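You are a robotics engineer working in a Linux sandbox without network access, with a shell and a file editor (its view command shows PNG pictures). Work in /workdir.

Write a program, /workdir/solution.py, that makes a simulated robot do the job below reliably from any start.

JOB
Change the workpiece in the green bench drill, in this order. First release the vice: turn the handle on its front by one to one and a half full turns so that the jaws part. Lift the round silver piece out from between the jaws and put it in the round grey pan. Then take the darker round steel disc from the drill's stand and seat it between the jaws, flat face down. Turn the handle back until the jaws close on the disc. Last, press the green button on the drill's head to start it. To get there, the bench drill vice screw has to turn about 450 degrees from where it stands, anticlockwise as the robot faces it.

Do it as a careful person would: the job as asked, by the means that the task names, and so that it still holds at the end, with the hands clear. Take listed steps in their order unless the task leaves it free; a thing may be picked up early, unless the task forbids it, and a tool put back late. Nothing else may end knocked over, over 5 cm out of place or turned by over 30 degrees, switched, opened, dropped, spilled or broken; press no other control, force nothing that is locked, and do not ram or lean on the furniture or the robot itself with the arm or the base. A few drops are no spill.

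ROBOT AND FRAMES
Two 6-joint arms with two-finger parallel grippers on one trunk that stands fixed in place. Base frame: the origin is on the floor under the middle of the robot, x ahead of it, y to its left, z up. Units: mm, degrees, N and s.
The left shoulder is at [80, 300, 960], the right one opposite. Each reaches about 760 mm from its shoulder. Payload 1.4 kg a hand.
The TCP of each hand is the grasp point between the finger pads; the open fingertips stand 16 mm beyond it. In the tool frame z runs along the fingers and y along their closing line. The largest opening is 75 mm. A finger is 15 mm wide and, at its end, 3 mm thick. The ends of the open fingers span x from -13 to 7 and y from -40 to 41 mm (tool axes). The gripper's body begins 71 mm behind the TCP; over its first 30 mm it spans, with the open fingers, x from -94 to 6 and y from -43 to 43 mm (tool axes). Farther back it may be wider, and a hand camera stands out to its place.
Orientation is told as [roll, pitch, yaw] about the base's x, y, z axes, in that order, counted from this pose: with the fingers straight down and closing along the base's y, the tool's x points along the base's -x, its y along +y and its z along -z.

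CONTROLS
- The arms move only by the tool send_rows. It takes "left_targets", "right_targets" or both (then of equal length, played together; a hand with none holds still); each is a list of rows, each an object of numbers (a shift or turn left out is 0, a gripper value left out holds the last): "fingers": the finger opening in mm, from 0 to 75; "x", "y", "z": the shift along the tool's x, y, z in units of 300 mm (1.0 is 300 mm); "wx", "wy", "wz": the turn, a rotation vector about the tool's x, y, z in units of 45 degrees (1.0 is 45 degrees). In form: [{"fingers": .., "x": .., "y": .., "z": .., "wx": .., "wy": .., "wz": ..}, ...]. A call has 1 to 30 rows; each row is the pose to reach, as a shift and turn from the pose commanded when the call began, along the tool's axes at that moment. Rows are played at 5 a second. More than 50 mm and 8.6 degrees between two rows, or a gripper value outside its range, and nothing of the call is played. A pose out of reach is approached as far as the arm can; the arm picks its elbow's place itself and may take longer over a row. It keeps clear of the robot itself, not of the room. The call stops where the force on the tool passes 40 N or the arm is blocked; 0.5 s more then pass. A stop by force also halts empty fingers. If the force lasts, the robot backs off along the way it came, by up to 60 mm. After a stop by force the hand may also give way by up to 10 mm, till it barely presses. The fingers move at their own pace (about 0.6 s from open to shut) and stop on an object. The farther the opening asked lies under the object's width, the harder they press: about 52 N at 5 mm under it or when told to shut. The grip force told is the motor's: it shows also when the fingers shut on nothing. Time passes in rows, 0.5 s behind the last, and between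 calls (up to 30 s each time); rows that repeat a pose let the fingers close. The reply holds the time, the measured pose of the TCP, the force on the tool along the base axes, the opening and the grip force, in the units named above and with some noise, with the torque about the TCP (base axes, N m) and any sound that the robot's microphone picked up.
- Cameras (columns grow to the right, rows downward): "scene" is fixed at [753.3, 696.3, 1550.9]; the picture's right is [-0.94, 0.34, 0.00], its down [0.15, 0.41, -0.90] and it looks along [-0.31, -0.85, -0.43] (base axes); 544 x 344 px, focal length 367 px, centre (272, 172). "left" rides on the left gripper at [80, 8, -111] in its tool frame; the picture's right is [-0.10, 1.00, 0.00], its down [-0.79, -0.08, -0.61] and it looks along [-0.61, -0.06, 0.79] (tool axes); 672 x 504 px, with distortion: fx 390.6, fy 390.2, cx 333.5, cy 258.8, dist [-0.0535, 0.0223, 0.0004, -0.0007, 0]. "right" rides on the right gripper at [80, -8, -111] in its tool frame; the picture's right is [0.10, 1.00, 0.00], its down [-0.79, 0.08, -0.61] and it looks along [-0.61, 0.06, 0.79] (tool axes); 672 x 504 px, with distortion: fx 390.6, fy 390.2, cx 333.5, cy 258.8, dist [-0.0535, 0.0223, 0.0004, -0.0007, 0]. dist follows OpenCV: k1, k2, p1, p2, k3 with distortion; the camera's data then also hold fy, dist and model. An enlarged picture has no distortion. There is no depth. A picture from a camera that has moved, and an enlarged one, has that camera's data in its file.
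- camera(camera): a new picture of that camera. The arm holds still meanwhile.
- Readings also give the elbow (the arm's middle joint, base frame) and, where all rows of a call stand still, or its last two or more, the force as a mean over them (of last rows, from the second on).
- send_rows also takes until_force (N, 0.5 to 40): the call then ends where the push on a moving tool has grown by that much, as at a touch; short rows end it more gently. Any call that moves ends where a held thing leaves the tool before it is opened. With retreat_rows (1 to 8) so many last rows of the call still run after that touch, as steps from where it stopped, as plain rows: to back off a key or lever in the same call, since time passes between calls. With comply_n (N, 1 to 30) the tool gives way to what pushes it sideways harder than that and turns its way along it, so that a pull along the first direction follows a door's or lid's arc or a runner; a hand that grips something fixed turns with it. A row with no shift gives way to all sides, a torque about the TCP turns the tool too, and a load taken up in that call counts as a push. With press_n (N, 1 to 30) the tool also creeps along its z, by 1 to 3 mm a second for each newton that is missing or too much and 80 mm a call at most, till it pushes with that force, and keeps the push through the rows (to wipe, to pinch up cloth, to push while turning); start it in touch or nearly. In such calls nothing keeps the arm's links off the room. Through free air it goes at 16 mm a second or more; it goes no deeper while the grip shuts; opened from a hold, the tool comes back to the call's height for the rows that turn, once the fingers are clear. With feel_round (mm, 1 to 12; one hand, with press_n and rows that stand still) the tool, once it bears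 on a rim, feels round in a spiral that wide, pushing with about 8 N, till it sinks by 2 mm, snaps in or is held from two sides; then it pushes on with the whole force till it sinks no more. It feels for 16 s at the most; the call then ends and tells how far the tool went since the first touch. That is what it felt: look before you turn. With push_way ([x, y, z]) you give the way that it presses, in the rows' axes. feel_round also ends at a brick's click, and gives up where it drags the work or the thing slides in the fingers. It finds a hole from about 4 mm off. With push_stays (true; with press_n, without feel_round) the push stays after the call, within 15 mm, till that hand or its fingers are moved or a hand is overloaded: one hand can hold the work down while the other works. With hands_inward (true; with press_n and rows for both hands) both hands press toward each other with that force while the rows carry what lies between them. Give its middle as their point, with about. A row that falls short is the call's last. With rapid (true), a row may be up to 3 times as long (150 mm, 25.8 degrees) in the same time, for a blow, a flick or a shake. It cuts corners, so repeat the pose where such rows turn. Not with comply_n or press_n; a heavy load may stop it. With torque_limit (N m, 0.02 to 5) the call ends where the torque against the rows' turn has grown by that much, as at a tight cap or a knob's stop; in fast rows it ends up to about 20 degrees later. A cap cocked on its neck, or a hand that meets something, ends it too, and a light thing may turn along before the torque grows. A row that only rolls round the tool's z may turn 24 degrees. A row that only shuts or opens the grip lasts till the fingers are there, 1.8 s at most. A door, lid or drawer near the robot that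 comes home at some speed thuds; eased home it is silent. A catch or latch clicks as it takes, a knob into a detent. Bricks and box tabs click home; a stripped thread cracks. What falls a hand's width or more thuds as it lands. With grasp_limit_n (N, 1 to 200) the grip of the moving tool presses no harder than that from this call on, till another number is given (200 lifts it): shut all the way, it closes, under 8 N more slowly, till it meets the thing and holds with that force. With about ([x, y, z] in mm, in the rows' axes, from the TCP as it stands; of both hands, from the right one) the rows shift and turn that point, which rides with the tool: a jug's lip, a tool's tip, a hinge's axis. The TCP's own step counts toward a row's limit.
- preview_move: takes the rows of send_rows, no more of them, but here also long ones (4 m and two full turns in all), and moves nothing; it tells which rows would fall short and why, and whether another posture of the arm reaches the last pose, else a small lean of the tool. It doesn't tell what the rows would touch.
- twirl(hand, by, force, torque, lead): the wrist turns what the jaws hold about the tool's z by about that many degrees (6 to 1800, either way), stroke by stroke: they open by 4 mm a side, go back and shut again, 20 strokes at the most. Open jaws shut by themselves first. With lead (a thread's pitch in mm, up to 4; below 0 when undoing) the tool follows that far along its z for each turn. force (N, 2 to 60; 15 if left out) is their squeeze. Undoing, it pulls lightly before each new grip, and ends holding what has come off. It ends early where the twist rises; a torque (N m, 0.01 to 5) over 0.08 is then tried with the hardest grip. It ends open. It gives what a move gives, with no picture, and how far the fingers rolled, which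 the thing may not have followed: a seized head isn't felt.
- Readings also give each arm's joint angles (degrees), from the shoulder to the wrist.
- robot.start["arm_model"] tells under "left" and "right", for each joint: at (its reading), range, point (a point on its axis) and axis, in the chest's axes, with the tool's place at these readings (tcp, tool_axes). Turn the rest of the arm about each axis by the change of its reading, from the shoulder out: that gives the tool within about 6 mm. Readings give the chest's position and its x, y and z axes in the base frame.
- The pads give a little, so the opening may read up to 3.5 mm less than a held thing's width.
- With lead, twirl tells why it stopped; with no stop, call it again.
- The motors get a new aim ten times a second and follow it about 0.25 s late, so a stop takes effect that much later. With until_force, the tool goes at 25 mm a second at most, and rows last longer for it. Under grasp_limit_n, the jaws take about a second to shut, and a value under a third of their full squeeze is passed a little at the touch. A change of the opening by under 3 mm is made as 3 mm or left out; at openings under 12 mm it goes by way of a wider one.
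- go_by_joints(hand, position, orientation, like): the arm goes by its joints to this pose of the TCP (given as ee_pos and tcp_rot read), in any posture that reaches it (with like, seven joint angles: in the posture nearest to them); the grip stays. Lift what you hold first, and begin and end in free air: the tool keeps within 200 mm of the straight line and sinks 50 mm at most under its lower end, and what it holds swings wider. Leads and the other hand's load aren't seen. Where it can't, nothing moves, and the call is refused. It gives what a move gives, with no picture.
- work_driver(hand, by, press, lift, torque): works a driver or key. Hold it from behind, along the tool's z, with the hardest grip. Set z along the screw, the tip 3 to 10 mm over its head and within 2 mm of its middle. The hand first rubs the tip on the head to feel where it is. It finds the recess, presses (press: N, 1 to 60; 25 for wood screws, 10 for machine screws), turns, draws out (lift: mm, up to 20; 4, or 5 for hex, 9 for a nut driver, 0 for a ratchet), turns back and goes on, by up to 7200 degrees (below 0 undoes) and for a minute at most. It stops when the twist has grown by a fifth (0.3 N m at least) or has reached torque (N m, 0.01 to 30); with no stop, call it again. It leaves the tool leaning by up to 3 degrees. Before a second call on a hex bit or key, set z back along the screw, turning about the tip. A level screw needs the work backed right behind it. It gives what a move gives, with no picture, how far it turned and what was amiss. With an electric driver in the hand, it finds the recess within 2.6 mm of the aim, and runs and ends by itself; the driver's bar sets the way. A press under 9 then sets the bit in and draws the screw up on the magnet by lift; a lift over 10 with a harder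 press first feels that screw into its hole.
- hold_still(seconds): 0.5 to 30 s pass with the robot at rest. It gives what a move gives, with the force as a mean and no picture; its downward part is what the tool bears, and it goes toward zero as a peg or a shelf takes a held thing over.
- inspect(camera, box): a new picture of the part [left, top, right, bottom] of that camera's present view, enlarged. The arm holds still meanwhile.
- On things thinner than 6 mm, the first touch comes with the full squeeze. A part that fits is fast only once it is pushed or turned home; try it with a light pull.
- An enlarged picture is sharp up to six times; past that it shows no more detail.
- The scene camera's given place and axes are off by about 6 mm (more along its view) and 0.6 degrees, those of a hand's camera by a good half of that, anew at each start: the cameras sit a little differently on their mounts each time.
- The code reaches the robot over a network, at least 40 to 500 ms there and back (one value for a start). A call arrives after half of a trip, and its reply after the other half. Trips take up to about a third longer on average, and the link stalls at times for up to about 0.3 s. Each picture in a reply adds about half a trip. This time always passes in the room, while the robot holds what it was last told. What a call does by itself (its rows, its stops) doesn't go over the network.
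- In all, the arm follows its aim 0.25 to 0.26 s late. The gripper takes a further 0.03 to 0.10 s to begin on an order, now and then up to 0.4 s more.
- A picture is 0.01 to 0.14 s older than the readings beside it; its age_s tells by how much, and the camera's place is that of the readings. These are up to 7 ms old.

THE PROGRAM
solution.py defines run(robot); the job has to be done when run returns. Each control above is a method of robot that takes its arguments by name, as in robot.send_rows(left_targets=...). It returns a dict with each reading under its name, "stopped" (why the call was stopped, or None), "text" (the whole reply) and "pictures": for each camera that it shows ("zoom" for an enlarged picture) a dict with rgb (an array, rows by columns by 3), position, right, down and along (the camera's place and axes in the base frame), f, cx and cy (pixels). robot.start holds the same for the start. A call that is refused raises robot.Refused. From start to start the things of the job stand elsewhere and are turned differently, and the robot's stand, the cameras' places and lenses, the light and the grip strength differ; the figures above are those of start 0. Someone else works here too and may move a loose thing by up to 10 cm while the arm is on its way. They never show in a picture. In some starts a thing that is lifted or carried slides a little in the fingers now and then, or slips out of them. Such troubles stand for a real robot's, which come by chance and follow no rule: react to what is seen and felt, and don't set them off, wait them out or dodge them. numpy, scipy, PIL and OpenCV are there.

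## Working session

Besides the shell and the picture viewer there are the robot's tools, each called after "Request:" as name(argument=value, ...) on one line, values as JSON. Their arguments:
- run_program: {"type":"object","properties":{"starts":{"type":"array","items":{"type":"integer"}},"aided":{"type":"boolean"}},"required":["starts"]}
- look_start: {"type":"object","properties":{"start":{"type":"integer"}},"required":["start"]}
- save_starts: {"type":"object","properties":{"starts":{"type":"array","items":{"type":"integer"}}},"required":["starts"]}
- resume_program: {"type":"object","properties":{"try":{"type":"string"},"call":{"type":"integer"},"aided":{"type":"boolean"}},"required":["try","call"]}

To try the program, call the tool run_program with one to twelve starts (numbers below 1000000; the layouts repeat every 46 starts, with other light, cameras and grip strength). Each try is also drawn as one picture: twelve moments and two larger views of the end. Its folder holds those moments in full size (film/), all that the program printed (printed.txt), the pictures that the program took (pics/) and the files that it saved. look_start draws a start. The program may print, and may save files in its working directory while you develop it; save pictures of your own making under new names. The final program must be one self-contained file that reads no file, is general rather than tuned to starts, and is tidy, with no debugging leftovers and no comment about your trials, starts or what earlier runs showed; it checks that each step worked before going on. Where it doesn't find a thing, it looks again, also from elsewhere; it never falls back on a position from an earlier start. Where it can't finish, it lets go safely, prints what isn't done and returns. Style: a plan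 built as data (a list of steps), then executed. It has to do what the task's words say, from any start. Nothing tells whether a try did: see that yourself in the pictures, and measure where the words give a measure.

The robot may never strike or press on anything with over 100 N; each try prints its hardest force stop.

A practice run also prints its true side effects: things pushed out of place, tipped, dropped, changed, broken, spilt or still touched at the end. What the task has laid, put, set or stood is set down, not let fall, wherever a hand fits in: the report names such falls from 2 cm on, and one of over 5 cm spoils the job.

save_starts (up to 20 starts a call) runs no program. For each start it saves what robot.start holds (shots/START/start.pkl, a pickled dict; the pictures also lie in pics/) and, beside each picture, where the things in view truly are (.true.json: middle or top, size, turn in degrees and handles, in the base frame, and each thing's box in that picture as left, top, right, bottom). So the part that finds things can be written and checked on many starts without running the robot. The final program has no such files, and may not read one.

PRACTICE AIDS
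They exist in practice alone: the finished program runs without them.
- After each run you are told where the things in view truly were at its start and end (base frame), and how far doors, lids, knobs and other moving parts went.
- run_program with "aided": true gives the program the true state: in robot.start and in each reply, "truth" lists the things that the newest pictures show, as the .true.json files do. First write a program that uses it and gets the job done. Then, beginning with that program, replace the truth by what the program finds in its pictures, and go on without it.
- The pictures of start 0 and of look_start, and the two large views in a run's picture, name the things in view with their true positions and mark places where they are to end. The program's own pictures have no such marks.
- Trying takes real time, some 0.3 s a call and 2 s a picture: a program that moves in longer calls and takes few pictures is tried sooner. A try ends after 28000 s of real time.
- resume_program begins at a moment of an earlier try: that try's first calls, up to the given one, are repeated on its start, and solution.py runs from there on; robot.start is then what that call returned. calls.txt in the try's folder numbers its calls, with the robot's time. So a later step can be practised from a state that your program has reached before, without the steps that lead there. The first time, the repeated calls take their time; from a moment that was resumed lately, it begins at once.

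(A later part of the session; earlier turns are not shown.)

View /workdir/runs/034_start275/film.png

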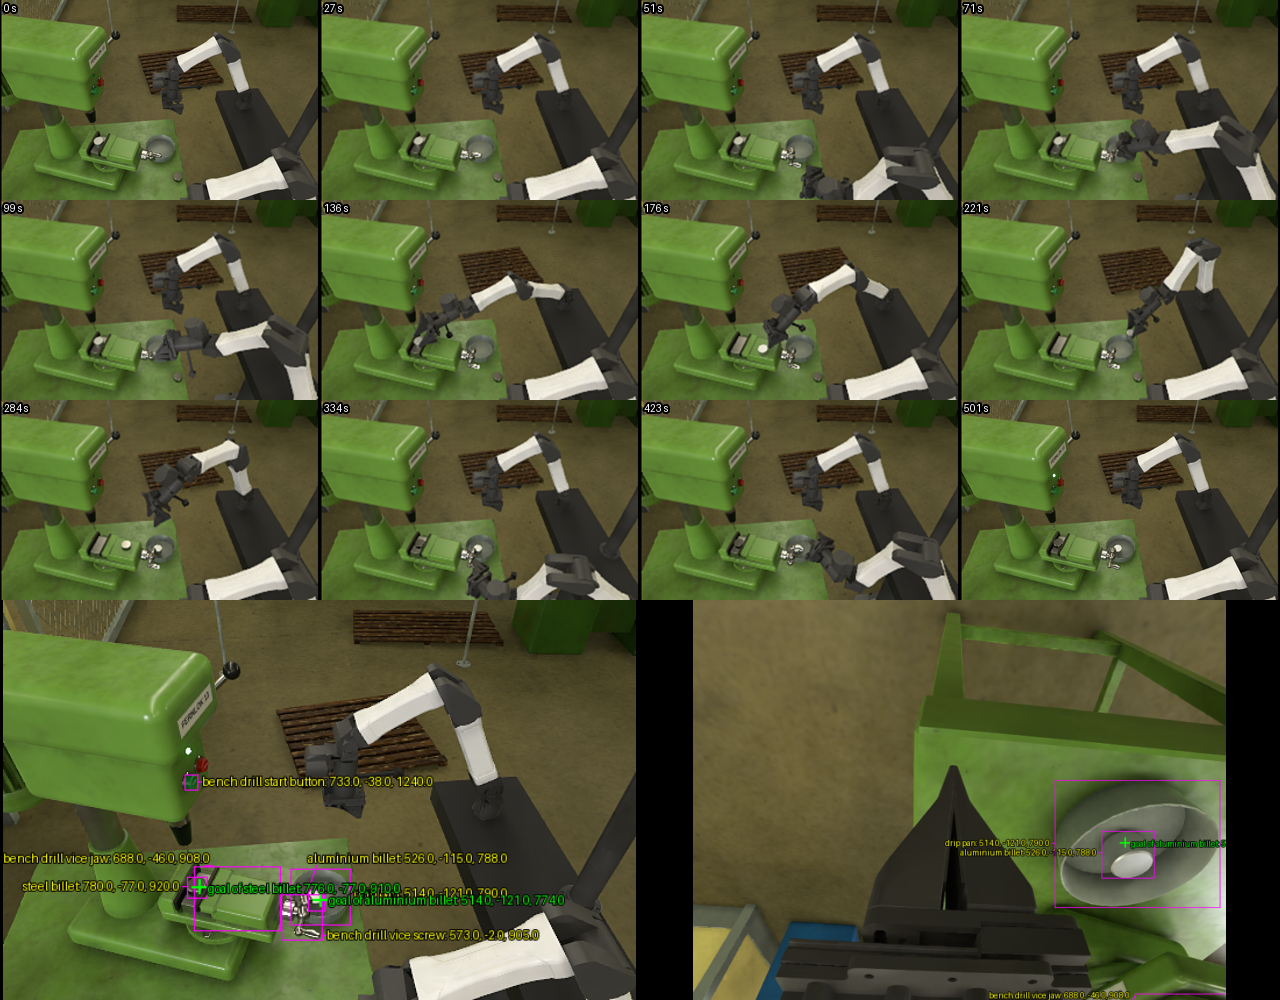

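View /workdir/runs/034_start267/film.png

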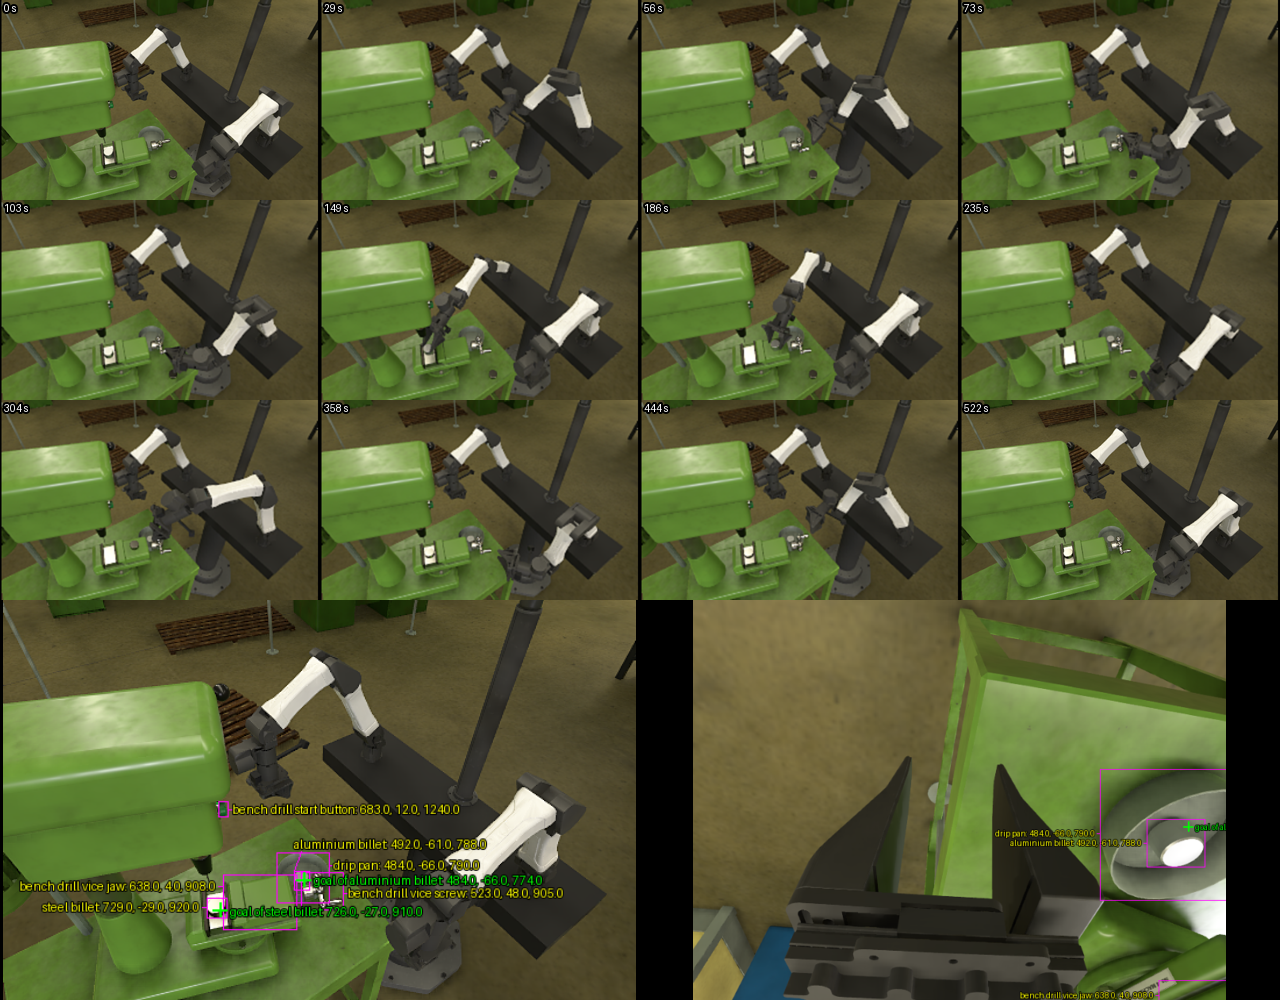

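```bash
cd /workdir && sed -n 1,520p solution.py
```

```text
import collections
import copy
import itertools

import cv2
import numpy as np
from scipy.spatial import ConvexHull
from scipy.spatial.transform import Rotation

X, Y, Z = np.eye(3)


# ---------------------------------------------------------------- geometry

def unit(v):
    v = np.asarray(v, float)
    return v / np.linalg.norm(v, axis=-1, keepdims=True)


def turn(vector):
    """Rotation matrix of a rotation vector in degrees."""
    return cv2.Rodrigues(np.radians(np.asarray(vector, float)))[0]


def turn_vector(rotation):
    return Rotation.from_matrix(rotation).as_rotvec(degrees=True)


def cross(a, b):
    """The cross product along the last axis; quicker than numpy's for a few vectors."""
    return a[..., [1, 2, 0]] * b[..., [2, 0, 1]] - a[..., [2, 0, 1]] * b[..., [1, 2, 0]]


def angle_about(axis, a, b):
    """Degrees by which a has to turn about the axis to point like b."""
    return np.degrees(np.arctan2(axis @ cross(a, b), a @ b - (a @ axis) * (b @ axis)))


def pose(rotation=np.eye(3), position=(0, 0, 0)):
    matrix = np.eye(4)
    matrix[:3, :3], matrix[:3, 3] = rotation, position
    return matrix


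def shift(vector):
    return pose(position=vector)


def swing(vector, point):
    """Rotation about a point."""
    rotation = turn(vector)
    return pose(rotation, point - rotation @ point)


def nudge(step, point=np.zeros(3)):
    """Small motion: three shifts and three turns about a point."""
    return shift(step[:3]) @ swing(step[3:6], point)


def inverse(matrix):
    return pose(matrix[:3, :3].T, -matrix[:3, :3].T @ matrix[:3, 3])


def carry(matrix, points):
    return np.asarray(points, float) @ matrix[:3, :3].T + matrix[:3, 3]


def wrap(degrees):
    return (degrees + 180) % 360 - 180


def lathe(origin, axis, profile, sides=24):
    """Points of a body of revolution; the profile lists (place along the axis, radius)."""
    across = unit(np.cross(axis, Y if abs(axis[1]) < 0.9 else X))
    angles = np.arange(sides)[:, None] * 2 * np.pi / sides
    ring = np.cos(angles) * across + np.sin(angles) * np.cross(axis, across)
    return np.concatenate([np.asarray(origin) + axis * at + ring * radius for at, radius in profile])


def ball(centre, radius, sides=16):
    angles = np.linspace(0, np.pi, sides // 2 + 1)
    return lathe(centre, Z, zip(radius * np.cos(angles), radius * np.sin(angles)), sides)


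def block(xs, ys, zs, radius=0.0, sides=12):
    """Points of a box whose edges are rounded, or with four sides chamfered."""
    rounding = ball((0, 0, 0), 1.0, sides) if radius else np.zeros((1, 3))
    points = []
    for signs in itertools.product((-1, 1), repeat=3):
        corner = [span[sign > 0] - sign * radius for span, sign in zip((xs, ys, zs), signs)]
        points.append(corner + radius * rounding[(rounding * signs > -1e-9).all(1)])
    return np.concatenate(points)


class Solid:
    """A convex body with a finish: 'green', 'plain' (any other colour) or 'shiny'."""

    def __init__(self, name, finish, points):
        self.name, self.finish, self.points = name, finish, np.asarray(points, float)
        hull = ConvexHull(self.points)
        _, first, facet = np.unique(hull.equations.round(4) + 0.0, axis=0, return_index=True, return_inverse=True)
        self.planes = hull.equations[first]
        facet = facet.ravel()
        triangle, corner = np.nonzero(facet[:, None] < facet[hull.neighbors])
        self.edges = np.c_[hull.simplices[triangle, (corner + 1) % 3], hull.simplices[triangle, (corner + 2) % 3]]
        self.sides = np.c_[facet[triangle], facet[hull.neighbors[triangle, corner]]]
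        self.sharp = (self.planes[self.sides[:, 0], :3] * self.planes[self.sides[:, 1], :3]).sum(1) < 0.8
        self.centre = (self.points.min(0) + self.points.max(0)) / 2
        self.radius = np.linalg.norm(self.points - self.centre, axis=1).max()

    def moved(self, matrix):
        other = copy.copy(self)
        other.points, other.centre = carry(matrix, self.points), carry(matrix, self.centre)
        other.planes = self.planes @ inverse(matrix)
        return other


def moved(solids, matrix):
    return [solid.moved(matrix) for solid in solids]


def cast(solids, eye, rays):
    """For unit rays from the eye: which solid each meets first (-1 for none), and how far away."""
    index, depth = np.full(len(rays), -1), np.full(len(rays), np.inf)
    for number, solid in enumerate(solids):
        offset = solid.centre - eye
        near = np.flatnonzero(offset @ offset - np.maximum(rays @ offset, 0) ** 2 < solid.radius ** 2)
        if not len(near):
            continue
        slope = rays[near] @ solid.planes[:, :3].T
        slope[slope == 0] = 1e-12
        reach = -(solid.planes @ np.r_[eye, 1]) / slope
        enter = np.where(slope < 0, reach, -np.inf).max(1)
        leave = np.where(slope > 0, reach, np.inf).min(1)
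        hit = (enter < leave) & (enter > 0) & (enter < depth[near])
        index[near[hit]], depth[near[hit]] = number, enter[hit]
    return index, depth


# ---------------------------------------------------------------- shapes
# The drill's frame has its origin on the floor under the spindle, x along the vice screw away
# from the operator, y to the operator's left and z up.

STAND_TOP = 770.0
PAN_FLOOR = 774.0
BASE_TOP = 829.0
SEAT = 910.0                            # floor of the gap between the jaws
DECK = 928.0                            # flat back of the sliding jaw
JAW_TOP = 931.0
FIXED_FACE, SLIDING_FACE = 20.5, -22.5  # the jaws' faces; the sliding one at zero travel
SCREW_LEAD = 4.0
HUB = np.array([-232.0, 0.0, 905.8])
CRANK_RADIUS = 37.3
BUTTON = np.array([-63.0, 22.5, 1240.3])
LAMP = np.array([-52.0, 0.0, 1285.0])
PIECE_RADIUS = 20.0
PIECE_HEIGHT = {'silver piece': 29.0, 'steel disc': 20.0}
PIECE_WEIGHT = {'silver piece': 0.95, 'steel disc': 1.9}
STAND_POSE = pose(turn(20 * Z), (32, 3, 0))
STAND_HALF = np.array([400.0, 235.0])
SCENE_ERROR = [5, 5, 8, 0.5, 0.5, 0.5]  # how far the fixed camera may be from where it is said to be

STAND = Solid('stand', 'green', block((-400, 400), (-235, 235), (730, STAND_TOP))).moved(STAND_POSE)
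DRILL = [
    Solid('bed', 'green', block((-180, 70), (-55.5, 55.5), (850, 881), 8)),
    Solid('slide', 'plain', block((-50.2, 19.2), (-42.2, 42.2), (875, SEAT))),
    Solid('fixed plate', 'plain', block((FIXED_FACE, 26.8), (-55.1, 55.1), (900.8, 929))),
    Solid('fixed jaw', 'green', np.r_[block((27.5, 57.5), (-55.2, 55.2), (870, 929.9), 4, 4),
                                      block((27.5, 69.8), (-55.2, 55.2), (870, 912.8), 4, 4)]),
    Solid('label', 'plain', block((-115, -45), (-55.8, -40), (857.5, 873.5))),
    Solid('swivel', 'green', lathe((-40, 0, 0), Z, [(820, 78), (836, 78)], 32)),
    Solid('base', 'green', block((-110, 283), (-122, 122), (765, BASE_TOP), 21)),
    Solid('foot', 'green', lathe((180.3, 0, 0), Z, [(815, 67), (1018.5, 39.4)])),
    Solid('column', 'shiny', lathe((180.3, 0, 0), Z, [(1000, 33.3), (1200, 33.3)])),
    Solid('head', 'green', block((-50, 250.5), (-65, 65), (1170, 1350), 19.5)),
    Solid('cover', 'green', block((-80.5, 419), (-91, 91), (1309, 1416), 27.5)),
    Solid('name plate', 'plain', block((-80.8, 0), (-55, 55), (1350, 1380))),
    Solid('start button', 'green', lathe(BUTTON, X, [(0, 11.8), (20, 11.8)])),
    Solid('stop button', 'shiny', lathe(BUTTON * (1, -1, 1), X, [(0, 11.8), (20, 11.8)])),
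    Solid('chuck', 'shiny', lathe((0, 0, 0), Z, [(1060.7, 13.3), (1125, 21.2), (1190, 21.2)])),
    Solid('bit', 'shiny', lathe((0, 0, 0), Z, [(1001, 1.9), (1070, 1.9)], 8)),
    Solid('collar', 'shiny', lathe(HUB, X, [(19.2, 21.5), (38.8, 21.5)])),
    Solid('neck', 'shiny', lathe(HUB, X, [(0, 10.8), (25, 10.8)])),
    Solid('hub', 'shiny', ball(HUB, 15.9)),
]
# Known only roughly: they hide things and are kept clear of, but are not matched to pictures.
SURROUNDINGS = [
    STAND,
    Solid('feed lever', 'shiny', np.r_[ball((60, -85, 1230), 26), ball((-78, -98, 1345), 22)]),
    Solid('motor', 'green', lathe((330, 0, 0), Z, [(1140, 80), (1310, 80)])),
    Solid('post', 'green', lathe((325, 345, 0), Z, [(700, 35), (1600, 35)], 8)),
]
SLIDING_JAW = [
    Solid('deck', 'green', block((-170.9, -48.7), (-48.5, 48.5), (884, DECK), 7.6)),
    Solid('sliding jaw', 'green', block((-67.7, -30.5), (-55.2, 55.2), (910.9, 932), 6, 4)),
    Solid('sliding plate', 'plain', block((-30.7, SLIDING_FACE), (-54.3, 54.3), (911, 929.1))),
]
CRANK = [
    Solid('weight', 'shiny', ball(HUB - 25 * Z, 13.8)),
    Solid('bar', 'shiny', lathe(HUB, Z, [(0, 6.7), (35, 6.7)], 12)),
    Solid('knob', 'shiny', ball(HUB + CRANK_RADIUS * Z, 10.9)),
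    Solid('peg', 'shiny', lathe(HUB + CRANK_RADIUS * Z, X, [(-44.8, 5.5), (-41, 7.2), (-28, 9), (-7, 4.8)], 12)),
]
PIECES = {name: Solid(name, 'shiny', lathe((0, 0, 0), Z, [(0, 18.5), (1.5, 20), (top - 1.5, 20), (top, 18.5)], 32))
          for name, top in PIECE_HEIGHT.items()}
MATCHED = {solid.name for solid in DRILL + SLIDING_JAW}
PAN_RINGS = lathe((0, 0, 0), Z, [(0, 64.5), (40, 70.2), (0, 60.5), (40, 66.2)], 16).reshape(4, 16, 3)
PAN = [Solid('pan', 'plain', PAN_RINGS[:, [side - 1, side]].reshape(-1, 3)) for side in range(16)] + [
    Solid('pan', 'plain', lathe((0, 0, 0), Z, [(0, 64), (PAN_FLOOR - STAND_TOP, 64)], 16))]
# The sides of the loose things take on the colours around them, so each is looked for by its top.
TOPS = {name: Solid(name, 'shiny', lathe((0, 0, 0), Z, [(height - 1.6, 19.6), (height, 18.2)], 32))
        for name, height in PIECE_HEIGHT.items()}
TOPS['pan'] = Solid('pan', 'shiny', lathe((0, 0, 0), Z, [(39, 70.1), (39.8, 69.6)], 48))
# A piece that has come to lie on its side is looked for as a whole.
BODIES = {name: Solid(name, 'plain', lathe((0, 0, 0), Z, [(0.5, 19.7), (height - 0.5, 19.7)], 32))
          for name, height in PIECE_HEIGHT.items()}
TRUNK = [
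    Solid('trunk', 'plain', block((-70, 130), (-390, 390), (850, 925))),
    Solid('trunk', 'plain', lathe((0, 0, 0), Z, [(0, 70), (850, 70)], 12)),
    Solid('trunk', 'plain', lathe((-10, 0, 0), Z, [(900, 35), (1700, 35)], 12)),
]

# Sections through a finger in the tool's frame: z, x of its back, its thickness, its back's set-off.
FINGER_SECTIONS = [(14.5, -5.5, 2.5, 0), (-10, -28, 6.4, 0.8), (-31, -47, 14.6, 2.4), (-55, -62, 24.8, 2),
                   (-61, -62, 24.8, 2)]
FINGER_EDGE = 6.5                       # x of the finger's straight edge
FINGER_END = 16.0
FINGERS = [(side, Solid('finger', 'shiny',
                        [(x, side * y, z) for z, back, thick, set_off in FINGER_SECTIONS[first:first + count]
                         for x, y in ((FINGER_EDGE, 0), (FINGER_EDGE, thick), (back, thick), (back, set_off))]))
           for side in (1, -1) for first, count in ((0, 2), (1, 2), (2, 3))]
PALM = [
    Solid('palm', 'plain', block((-94, 7), (-64, 64), (-83, -60))),
    Solid('palm', 'plain', lathe((-44, 0, 0), Z, [(-200, 31), (-83, 31)], 12)),
]


def crank_pose(angle):
    """The crank turned anticlockwise, as the operator faces it, from where its peg is on top."""
    return swing(-angle * X, HUB)


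def stance(name, heading):
    """A thing's pose at its place. With a heading it lies on its side, its top facing that way and its x axis down."""
    if heading is None:
        return np.eye(4)
    return pose(turn(heading * Z) @ turn(90 * Y), PIECE_RADIUS * Z) @ shift(-PIECE_HEIGHT[name] / 2 * Z)


def figure(name, heading):
    """What a thing is known by in pictures."""
    return TOPS[name] if heading is None else BODIES[name].moved(stance(name, heading))


def hand_solids(opening):
    return [finger.moved(shift(side * opening / 2 * Y)) for side, finger in FINGERS] + PALM


# ---------------------------------------------------------------- pictures

UNPAINTED = 0.6                         # the weight of an edge that green paint does not bear out
GRAZING = 0.17                          # the sine of the least angle under which a flat top can be made out


def sample(image, pixels):
    """Interpolated values of an image at pixel positions of shape (rows, columns, 2)."""
    places = (pixels - 0.5).astype(np.float32)
    return cv2.remap(image, places[..., 0], places[..., 1], cv2.INTER_LINEAR, borderMode=cv2.BORDER_REPLICATE)


def greenness(rgb):
    """Near 1 on the machine's green paint and near 0 on everything else."""
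    red, green, blue = np.moveaxis(rgb, -1, 0)
    return np.clip(((green - 0.7 * red - 0.3 * blue) / (green + 12) - 0.07) / 0.13, 0, 1)


class View:
    """A picture without distortion, and the pose that its camera reports."""

    def __init__(self, picture):
        self.focal = np.array([picture['f'], picture.get('fy', picture['f'])])
        self.middle = np.array([picture['cx'], picture['cy']])
        rgb = np.ascontiguousarray(picture['rgb'])
        if picture.get('dist') is not None:
            matrix = np.array([[self.focal[0], 0, self.middle[0]], [0, self.focal[1], self.middle[1]], [0, 0, 1]])
            rgb = cv2.undistort(rgb, matrix, np.asarray(picture['dist'], float))
        self.rgb = cv2.GaussianBlur(rgb.astype(np.float32), (0, 0), 0.7)
        self.size = np.array(rgb.shape[1::-1])
        axes = np.c_[picture['right'], picture['down'], picture['along']]
        self.pose = pose(Rotation.from_matrix(axes).as_matrix(), picture['position'])

    def project(self, points):
        """Pixels of points given in the camera's frame."""
        return self.middle + self.focal * points[..., :2] / np.maximum(points[..., 2:], 1e-3)

    def rays(self, pixels):
        return unit(np.c_[(pixels - self.middle) / self.focal, np.ones(len(pixels))])

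    def holds(self, pixels, border=3):
        return ((pixels > border) & (pixels < self.size - border)).all(-1)

    def edge_field(self, blur):
        """Per pixel: the direction of its edge (as a doubled angle) and the slope of its greenness."""
        level = 8 * self.rgb.mean(2, keepdims=True) + 160
        dx, dy = (cv2.Sobel(self.rgb, -1, *order) / level for order in ((1, 0), (0, 1)))
        doubled = np.dstack([(dx * dx - dy * dy).sum(2), 2 * (dx * dy).sum(2)])
        doubled /= np.linalg.norm(doubled, axis=2, keepdims=True) + 0.05 ** 2
        green = greenness(cv2.GaussianBlur(self.rgb, (0, 0), 0.8))
        slope = np.dstack([cv2.Sobel(green, -1, 1, 0), cv2.Sobel(green, -1, 0, 1)]) / 2
        field = cv2.GaussianBlur(np.dstack([doubled, slope]), (0, 0), blur)
        field[[0, -1]] = field[:, [0, -1]] = 0
        return field


class Outline:
    """Points on the visible edges of solids that are given in a camera's frame."""

    def __init__(self, view, solids, wanted, spacing=5.0):
        rows = [np.zeros((0, 4))]
        for number, solid in enumerate(solids):
            if not wanted(solid):
                continue
            facing = (solid.planes[:, 3] > 0)[solid.sides]
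            chosen = (facing[:, 0] != facing[:, 1]) | (facing.all(1) & solid.sharp & (solid.finish != 'shiny'))
            edges = solid.edges[chosen]
            ends = solid.points[edges]
            length = np.linalg.norm(ends[:, 0] - ends[:, 1], axis=1)
            direction = (ends[:, 0] - ends[:, 1]) / length[:, None]
            seen = length * np.linalg.norm(np.cross(direction, unit(ends.mean(1))), axis=1)
            steps = np.cumsum(seen * view.focal[0] / np.maximum(ends[..., 2].mean(1), 60) / spacing)
            marks = np.arange(0.5, steps[-1] if len(steps) else 0)
            which = np.searchsorted(steps, marks)
            begins = np.r_[0, steps][which]
            rows.append(np.c_[np.full(len(marks), number), edges[which], (marks - begins) / (steps[which] - begins)])
        rows = np.concatenate(rows)
        self.owner, self.ends, self.share = rows[:, 0].astype(int), rows[:, 1:3].astype(int), rows[:, 3:]
        points = self.points(solids)
        self.pixels = view.project(points)
        along = view.project(self.points(solids, 1e-3)) - self.pixels + 1e-12
        self.normals = unit(along[:, ::-1] * (1, -1))
        self.keep((points[:, 2] > 30) & view.holds(self.pixels))
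        distance = np.linalg.norm(self.points(solids), axis=1)
        met = [cast(solids, np.zeros(3), view.rays(self.pixels + side * self.normals)) for side in (-1.2, 1.2)]
        slack = 1.0 + 6 * distance / view.focal[0]
        own = [index == self.owner for index, _ in met]
        hidden = [~mine & (depth < distance - slack) for mine, (_, depth) in zip(own, met)]
        paint = np.array([float(solid.finish == 'green') for solid in solids] + [0.5])
        self.contrast = paint[met[1][0]] - paint[met[0][0]]
        names = np.array([solid.name for solid in solids] + [''])
        seam = (met[0][0] != met[1][0]) & (names[met[0][0]] == names[met[1][0]])
        self.keep((own[0] | own[1]) & ~hidden[0] & ~hidden[1] & ~seam)

    def keep(self, mask):
        for name, values in list(vars(self).items()):
            setattr(self, name, values[mask])

    def points(self, solids, further=0.0):
        every = np.concatenate([solid.points for solid in solids])
        first = np.cumsum([0] + [len(solid.points) for solid in solids])[self.owner]
        share = self.share + further
        return every[first + self.ends[:, 0]] * (1 - share) + every[first + self.ends[:, 1]] * share

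    def scores(self, view, field, solids, motions):
        """How well the outline lies on the picture's edges after each of the motions."""
        across, down = self.normals.T
        pattern = np.c_[across ** 2 - down ** 2, 2 * across * down, self.contrast[:, None] * self.normals]
        points = np.c_[self.points(solids), np.ones(len(pattern))].astype(np.float32)
        batches = np.array_split(np.asarray(motions, np.float32), len(motions) // 500 + 1)
        pixels = (view.project(points @ batch[:, :3].transpose(0, 2, 1)) for batch in batches)
        return np.concatenate([sample(field, batch).reshape(len(batch), -1) @ pattern.ravel() for batch in pixels])

    def matches(self, view, reach, count=4):
        """The picture's best edges along each normal: their offsets in pixels and their strengths."""
        offsets = np.arange(-reach - 3.0, reach + 4.0)
        line = self.pixels[:, None] + offsets[:, None] * self.normals[:, None]
        along = self.normals[:, None, ::-1] * (1, -1)
        colour = np.mean([sample(view.rgb, line + side * along) for side in (-1.5, 0, 1.5)], axis=0)
        level = colour.mean(2)
        slope = np.linalg.norm(colour[:, 2:] - colour[:, :-2], axis=2) / (level[:, 2:] + level[:, :-2] + 40)
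        green = greenness(colour)
        step = (green[:, 6:] + green[:, 5:-1] - green[:, 1:-5] - green[:, :-6]) / 2
        before, middle, after = slope[:, 1:-3], slope[:, 2:-2], slope[:, 3:-1]
        sign = self.contrast[:, None]
        agree = np.clip(step * np.sign(sign) / 0.5, -1, 1)
        gate = np.where(sign == 0, UNPAINTED, np.where(abs(sign) == 1, 0.2 + 0.8 * agree, 0.5 + 0.5 * agree)).clip(0.03)
        strength = middle ** 2 / (middle ** 2 + 0.07 ** 2) * gate * (middle >= before) * (middle > after)
        strength *= view.holds(line[:, 3:-3])
        place = offsets[3:-3] + 0.5 * (after - before) / np.maximum(2 * middle - before - after, 1e-6)
        best = np.argsort(-strength, axis=1)[:, :count]
        return np.take_along_axis(place, best, 1).clip(-reach, reach), np.take_along_axis(strength, best, 1)


Fit = collections.namedtuple('Fit', 'values covariance support count')


def align(views, build, wanted, spread, start=None, reaches=(12, 6, 3)):
    """Adjust parameters until the model's edges lie on those of the pictures.

    build(parameters) gives, for each view, the solids in that camera's frame; spread is how far
    each parameter may be from zero, or their covariance. The result tells what share of
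    how many outline points the pictures bear out.
    """
    values = np.zeros(len(spread)) if start is None else np.array(start, float)
    prior = np.linalg.inv(spread if np.ndim(spread) == 2 else np.diag(np.square(spread)))
    for reach in reaches:
        scenes = build(values)
        outlines = [Outline(view, solids, wanted) for view, solids in zip(views, scenes)]
        seen = [number for number, outline in enumerate(outlines) if len(outline.owner)]
        if not seen:
            return Fit(values, np.linalg.inv(prior), 0.0, 0)
        found = [outlines[n].matches(views[n], reach) for n in seen]
        offsets, strengths = (np.concatenate(part) for part in zip(*found))
        columns = []
        for step in np.eye(len(values)) * 0.01:
            changed = build(values + step)
            columns.append(np.concatenate([
                ((views[n].project(outlines[n].points(changed[n])) - outlines[n].pixels) * outlines[n].normals).sum(1)
                for n in seen]) / 0.01)
        jacobian, change = np.array(columns).T, np.zeros(len(values))
        for width in np.geomspace(reach / 2, max(reach / 8, 0.8), 12):
            misses = offsets - (jacobian @ change)[:, None]
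            weights = strengths * np.exp(-0.5 * (misses / width) ** 2)
            weights /= weights.sum(1, keepdims=True) + 0.15
            trust = 0.25 / max(width, 1.0) ** 2
            information = trust * (jacobian.T * weights.sum(1)) @ jacobian + prior
            pull = trust * jacobian.T @ (weights * misses).sum(1) - prior @ (values + change)
            change += np.linalg.solve(information, pull)
        values = values + change
    support = (strengths * np.exp(-0.5 * (misses / 1.2) ** 2)).max(1).mean()
    return Fit(values, np.linalg.inv(information), float(support), len(offsets))


def best_apart(places, scores, distance, count):
    """The highest-scoring places that lie at least the distance apart, as indices."""
    scores, chosen = np.array(scores, float), []
    while len(chosen) < count and np.isfinite(scores).any():
        chosen.append(int(scores.argmax()))
        scores[np.linalg.norm(places - places[chosen[-1]], axis=1) < distance] = -np.inf
    return chosen


def grid(*axes):
    return np.stack(np.meshgrid(*axes, indexing='ij'), -1).reshape(-1, len(axes))


def shifts(vectors):
    matrices = np.tile(np.eye(4), (len(vectors), 1, 1))
    matrices[:, :3, 3] = vectors
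    return matrices


def is_matched(solid):
    return solid.name in MATCHED


def find_drill(view, robot_solids):
    """Where the drill stands in a picture of the whole scene: (fit, pose in the base frame), best first."""
    to_camera, field = inverse(view.pose), view.edge_field(1.8)
    machine = DRILL + SLIDING_JAW + [STAND]
    offsets = grid(np.arange(-144, 150, 12), np.arange(-144, 150, 12), [0])
    motions = shifts(offsets @ to_camera[:3, :3].T)
    places, scores = [], []
    for x, y, yaw in grid((550, 850), (-300, 0, 300), np.arange(-105, 106, 5)):
        solids = moved(machine, to_camera @ pose(turn(yaw * Z), (x, y, 0)))
        outline = Outline(view, solids, lambda solid: True, 7)
        if len(outline.owner):
            places.append(offsets + (x, y, yaw))
            scores.append(outline.scores(view, field, solids, motions))
    places, found = np.concatenate(places), []
    blockers = moved(robot_solids, to_camera)
    for x, y, yaw in places[best_apart(places * (1, 1, 5), np.concatenate(scores), 40, 6)]:
        def standing(values):
            return pose(turn((yaw + values[8]) * Z), (x + values[6], y + values[7], 0))

        fit = align([view], lambda values: [moved(machine, nudge(values) @ to_camera @ standing(values)) + blockers],
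                    lambda solid: is_matched(solid) or solid.name == 'stand',
                    SCENE_ERROR + [20, 20, 4], None, (8, 6, 4, 3))
        found.append((fit, standing(fit.values)))
    return sorted(found, key=lambda entry: -(entry[0].support - 0.15) * entry[0].count)


def lock_on(view, solids, blockers, wanted, spread, random, frame=np.eye(4)):
    """Fit the small motion, told in a frame, that brings solids from where they are expected to where they are seen."""
    def build(values):
        return [moved(solids, frame @ nudge(values) @ inverse(frame)) + blockers]

    scene = solids + blockers
    outline = Outline(view, scene, wanted, 8)
    starts = [np.zeros(6)]
    if len(outline.owner) > 10:
        guesses = random.multivariate_normal(np.zeros(6), 1.5 * spread, 10000)
        motions = shifts(guesses[:, :3])
        motions[:, :3, :3] = Rotation.from_rotvec(guesses[:, 3:], degrees=True).as_matrix()
        scores = outline.scores(view, view.edge_field(3), scene, frame @ motions @ inverse(frame))
        starts.append(guesses[scores.argmax()])
    fits = [align([view], build, wanted, spread, start, (12, 7, 4, 3)) for start in starts]
    return max(fits, key=lambda fit: fit.support - 0.001 * fit.values @ np.linalg.solve(spread, fit.values))


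Find = collections.namedtuple('Find', 'merit place heading')


class Sight:
    """A view whose camera has a known place in the drill's frame."""

    def __init__(self, view, to_camera, blockers):
        self.view, self.to_camera, self.blockers = view, to_camera, blockers

    def eye(self):
        return inverse(self.to_camera)[:3, 3]

    def scene(self, solids):
        return moved(solids, self.to_camera) + self.blockers

    def fit(self, build, others, spread, reaches=(8, 5, 3)):
        """Align the solids that build(values) gives, in the drill's frame, among the others."""
        rest, names = self.scene(others), {solid.name for solid in build(np.zeros(len(spread)))}
        return align([self.view], lambda values: [moved(build(values), self.to_camera) + rest],
                     lambda solid: solid.name in names, spread, None, reaches)
```

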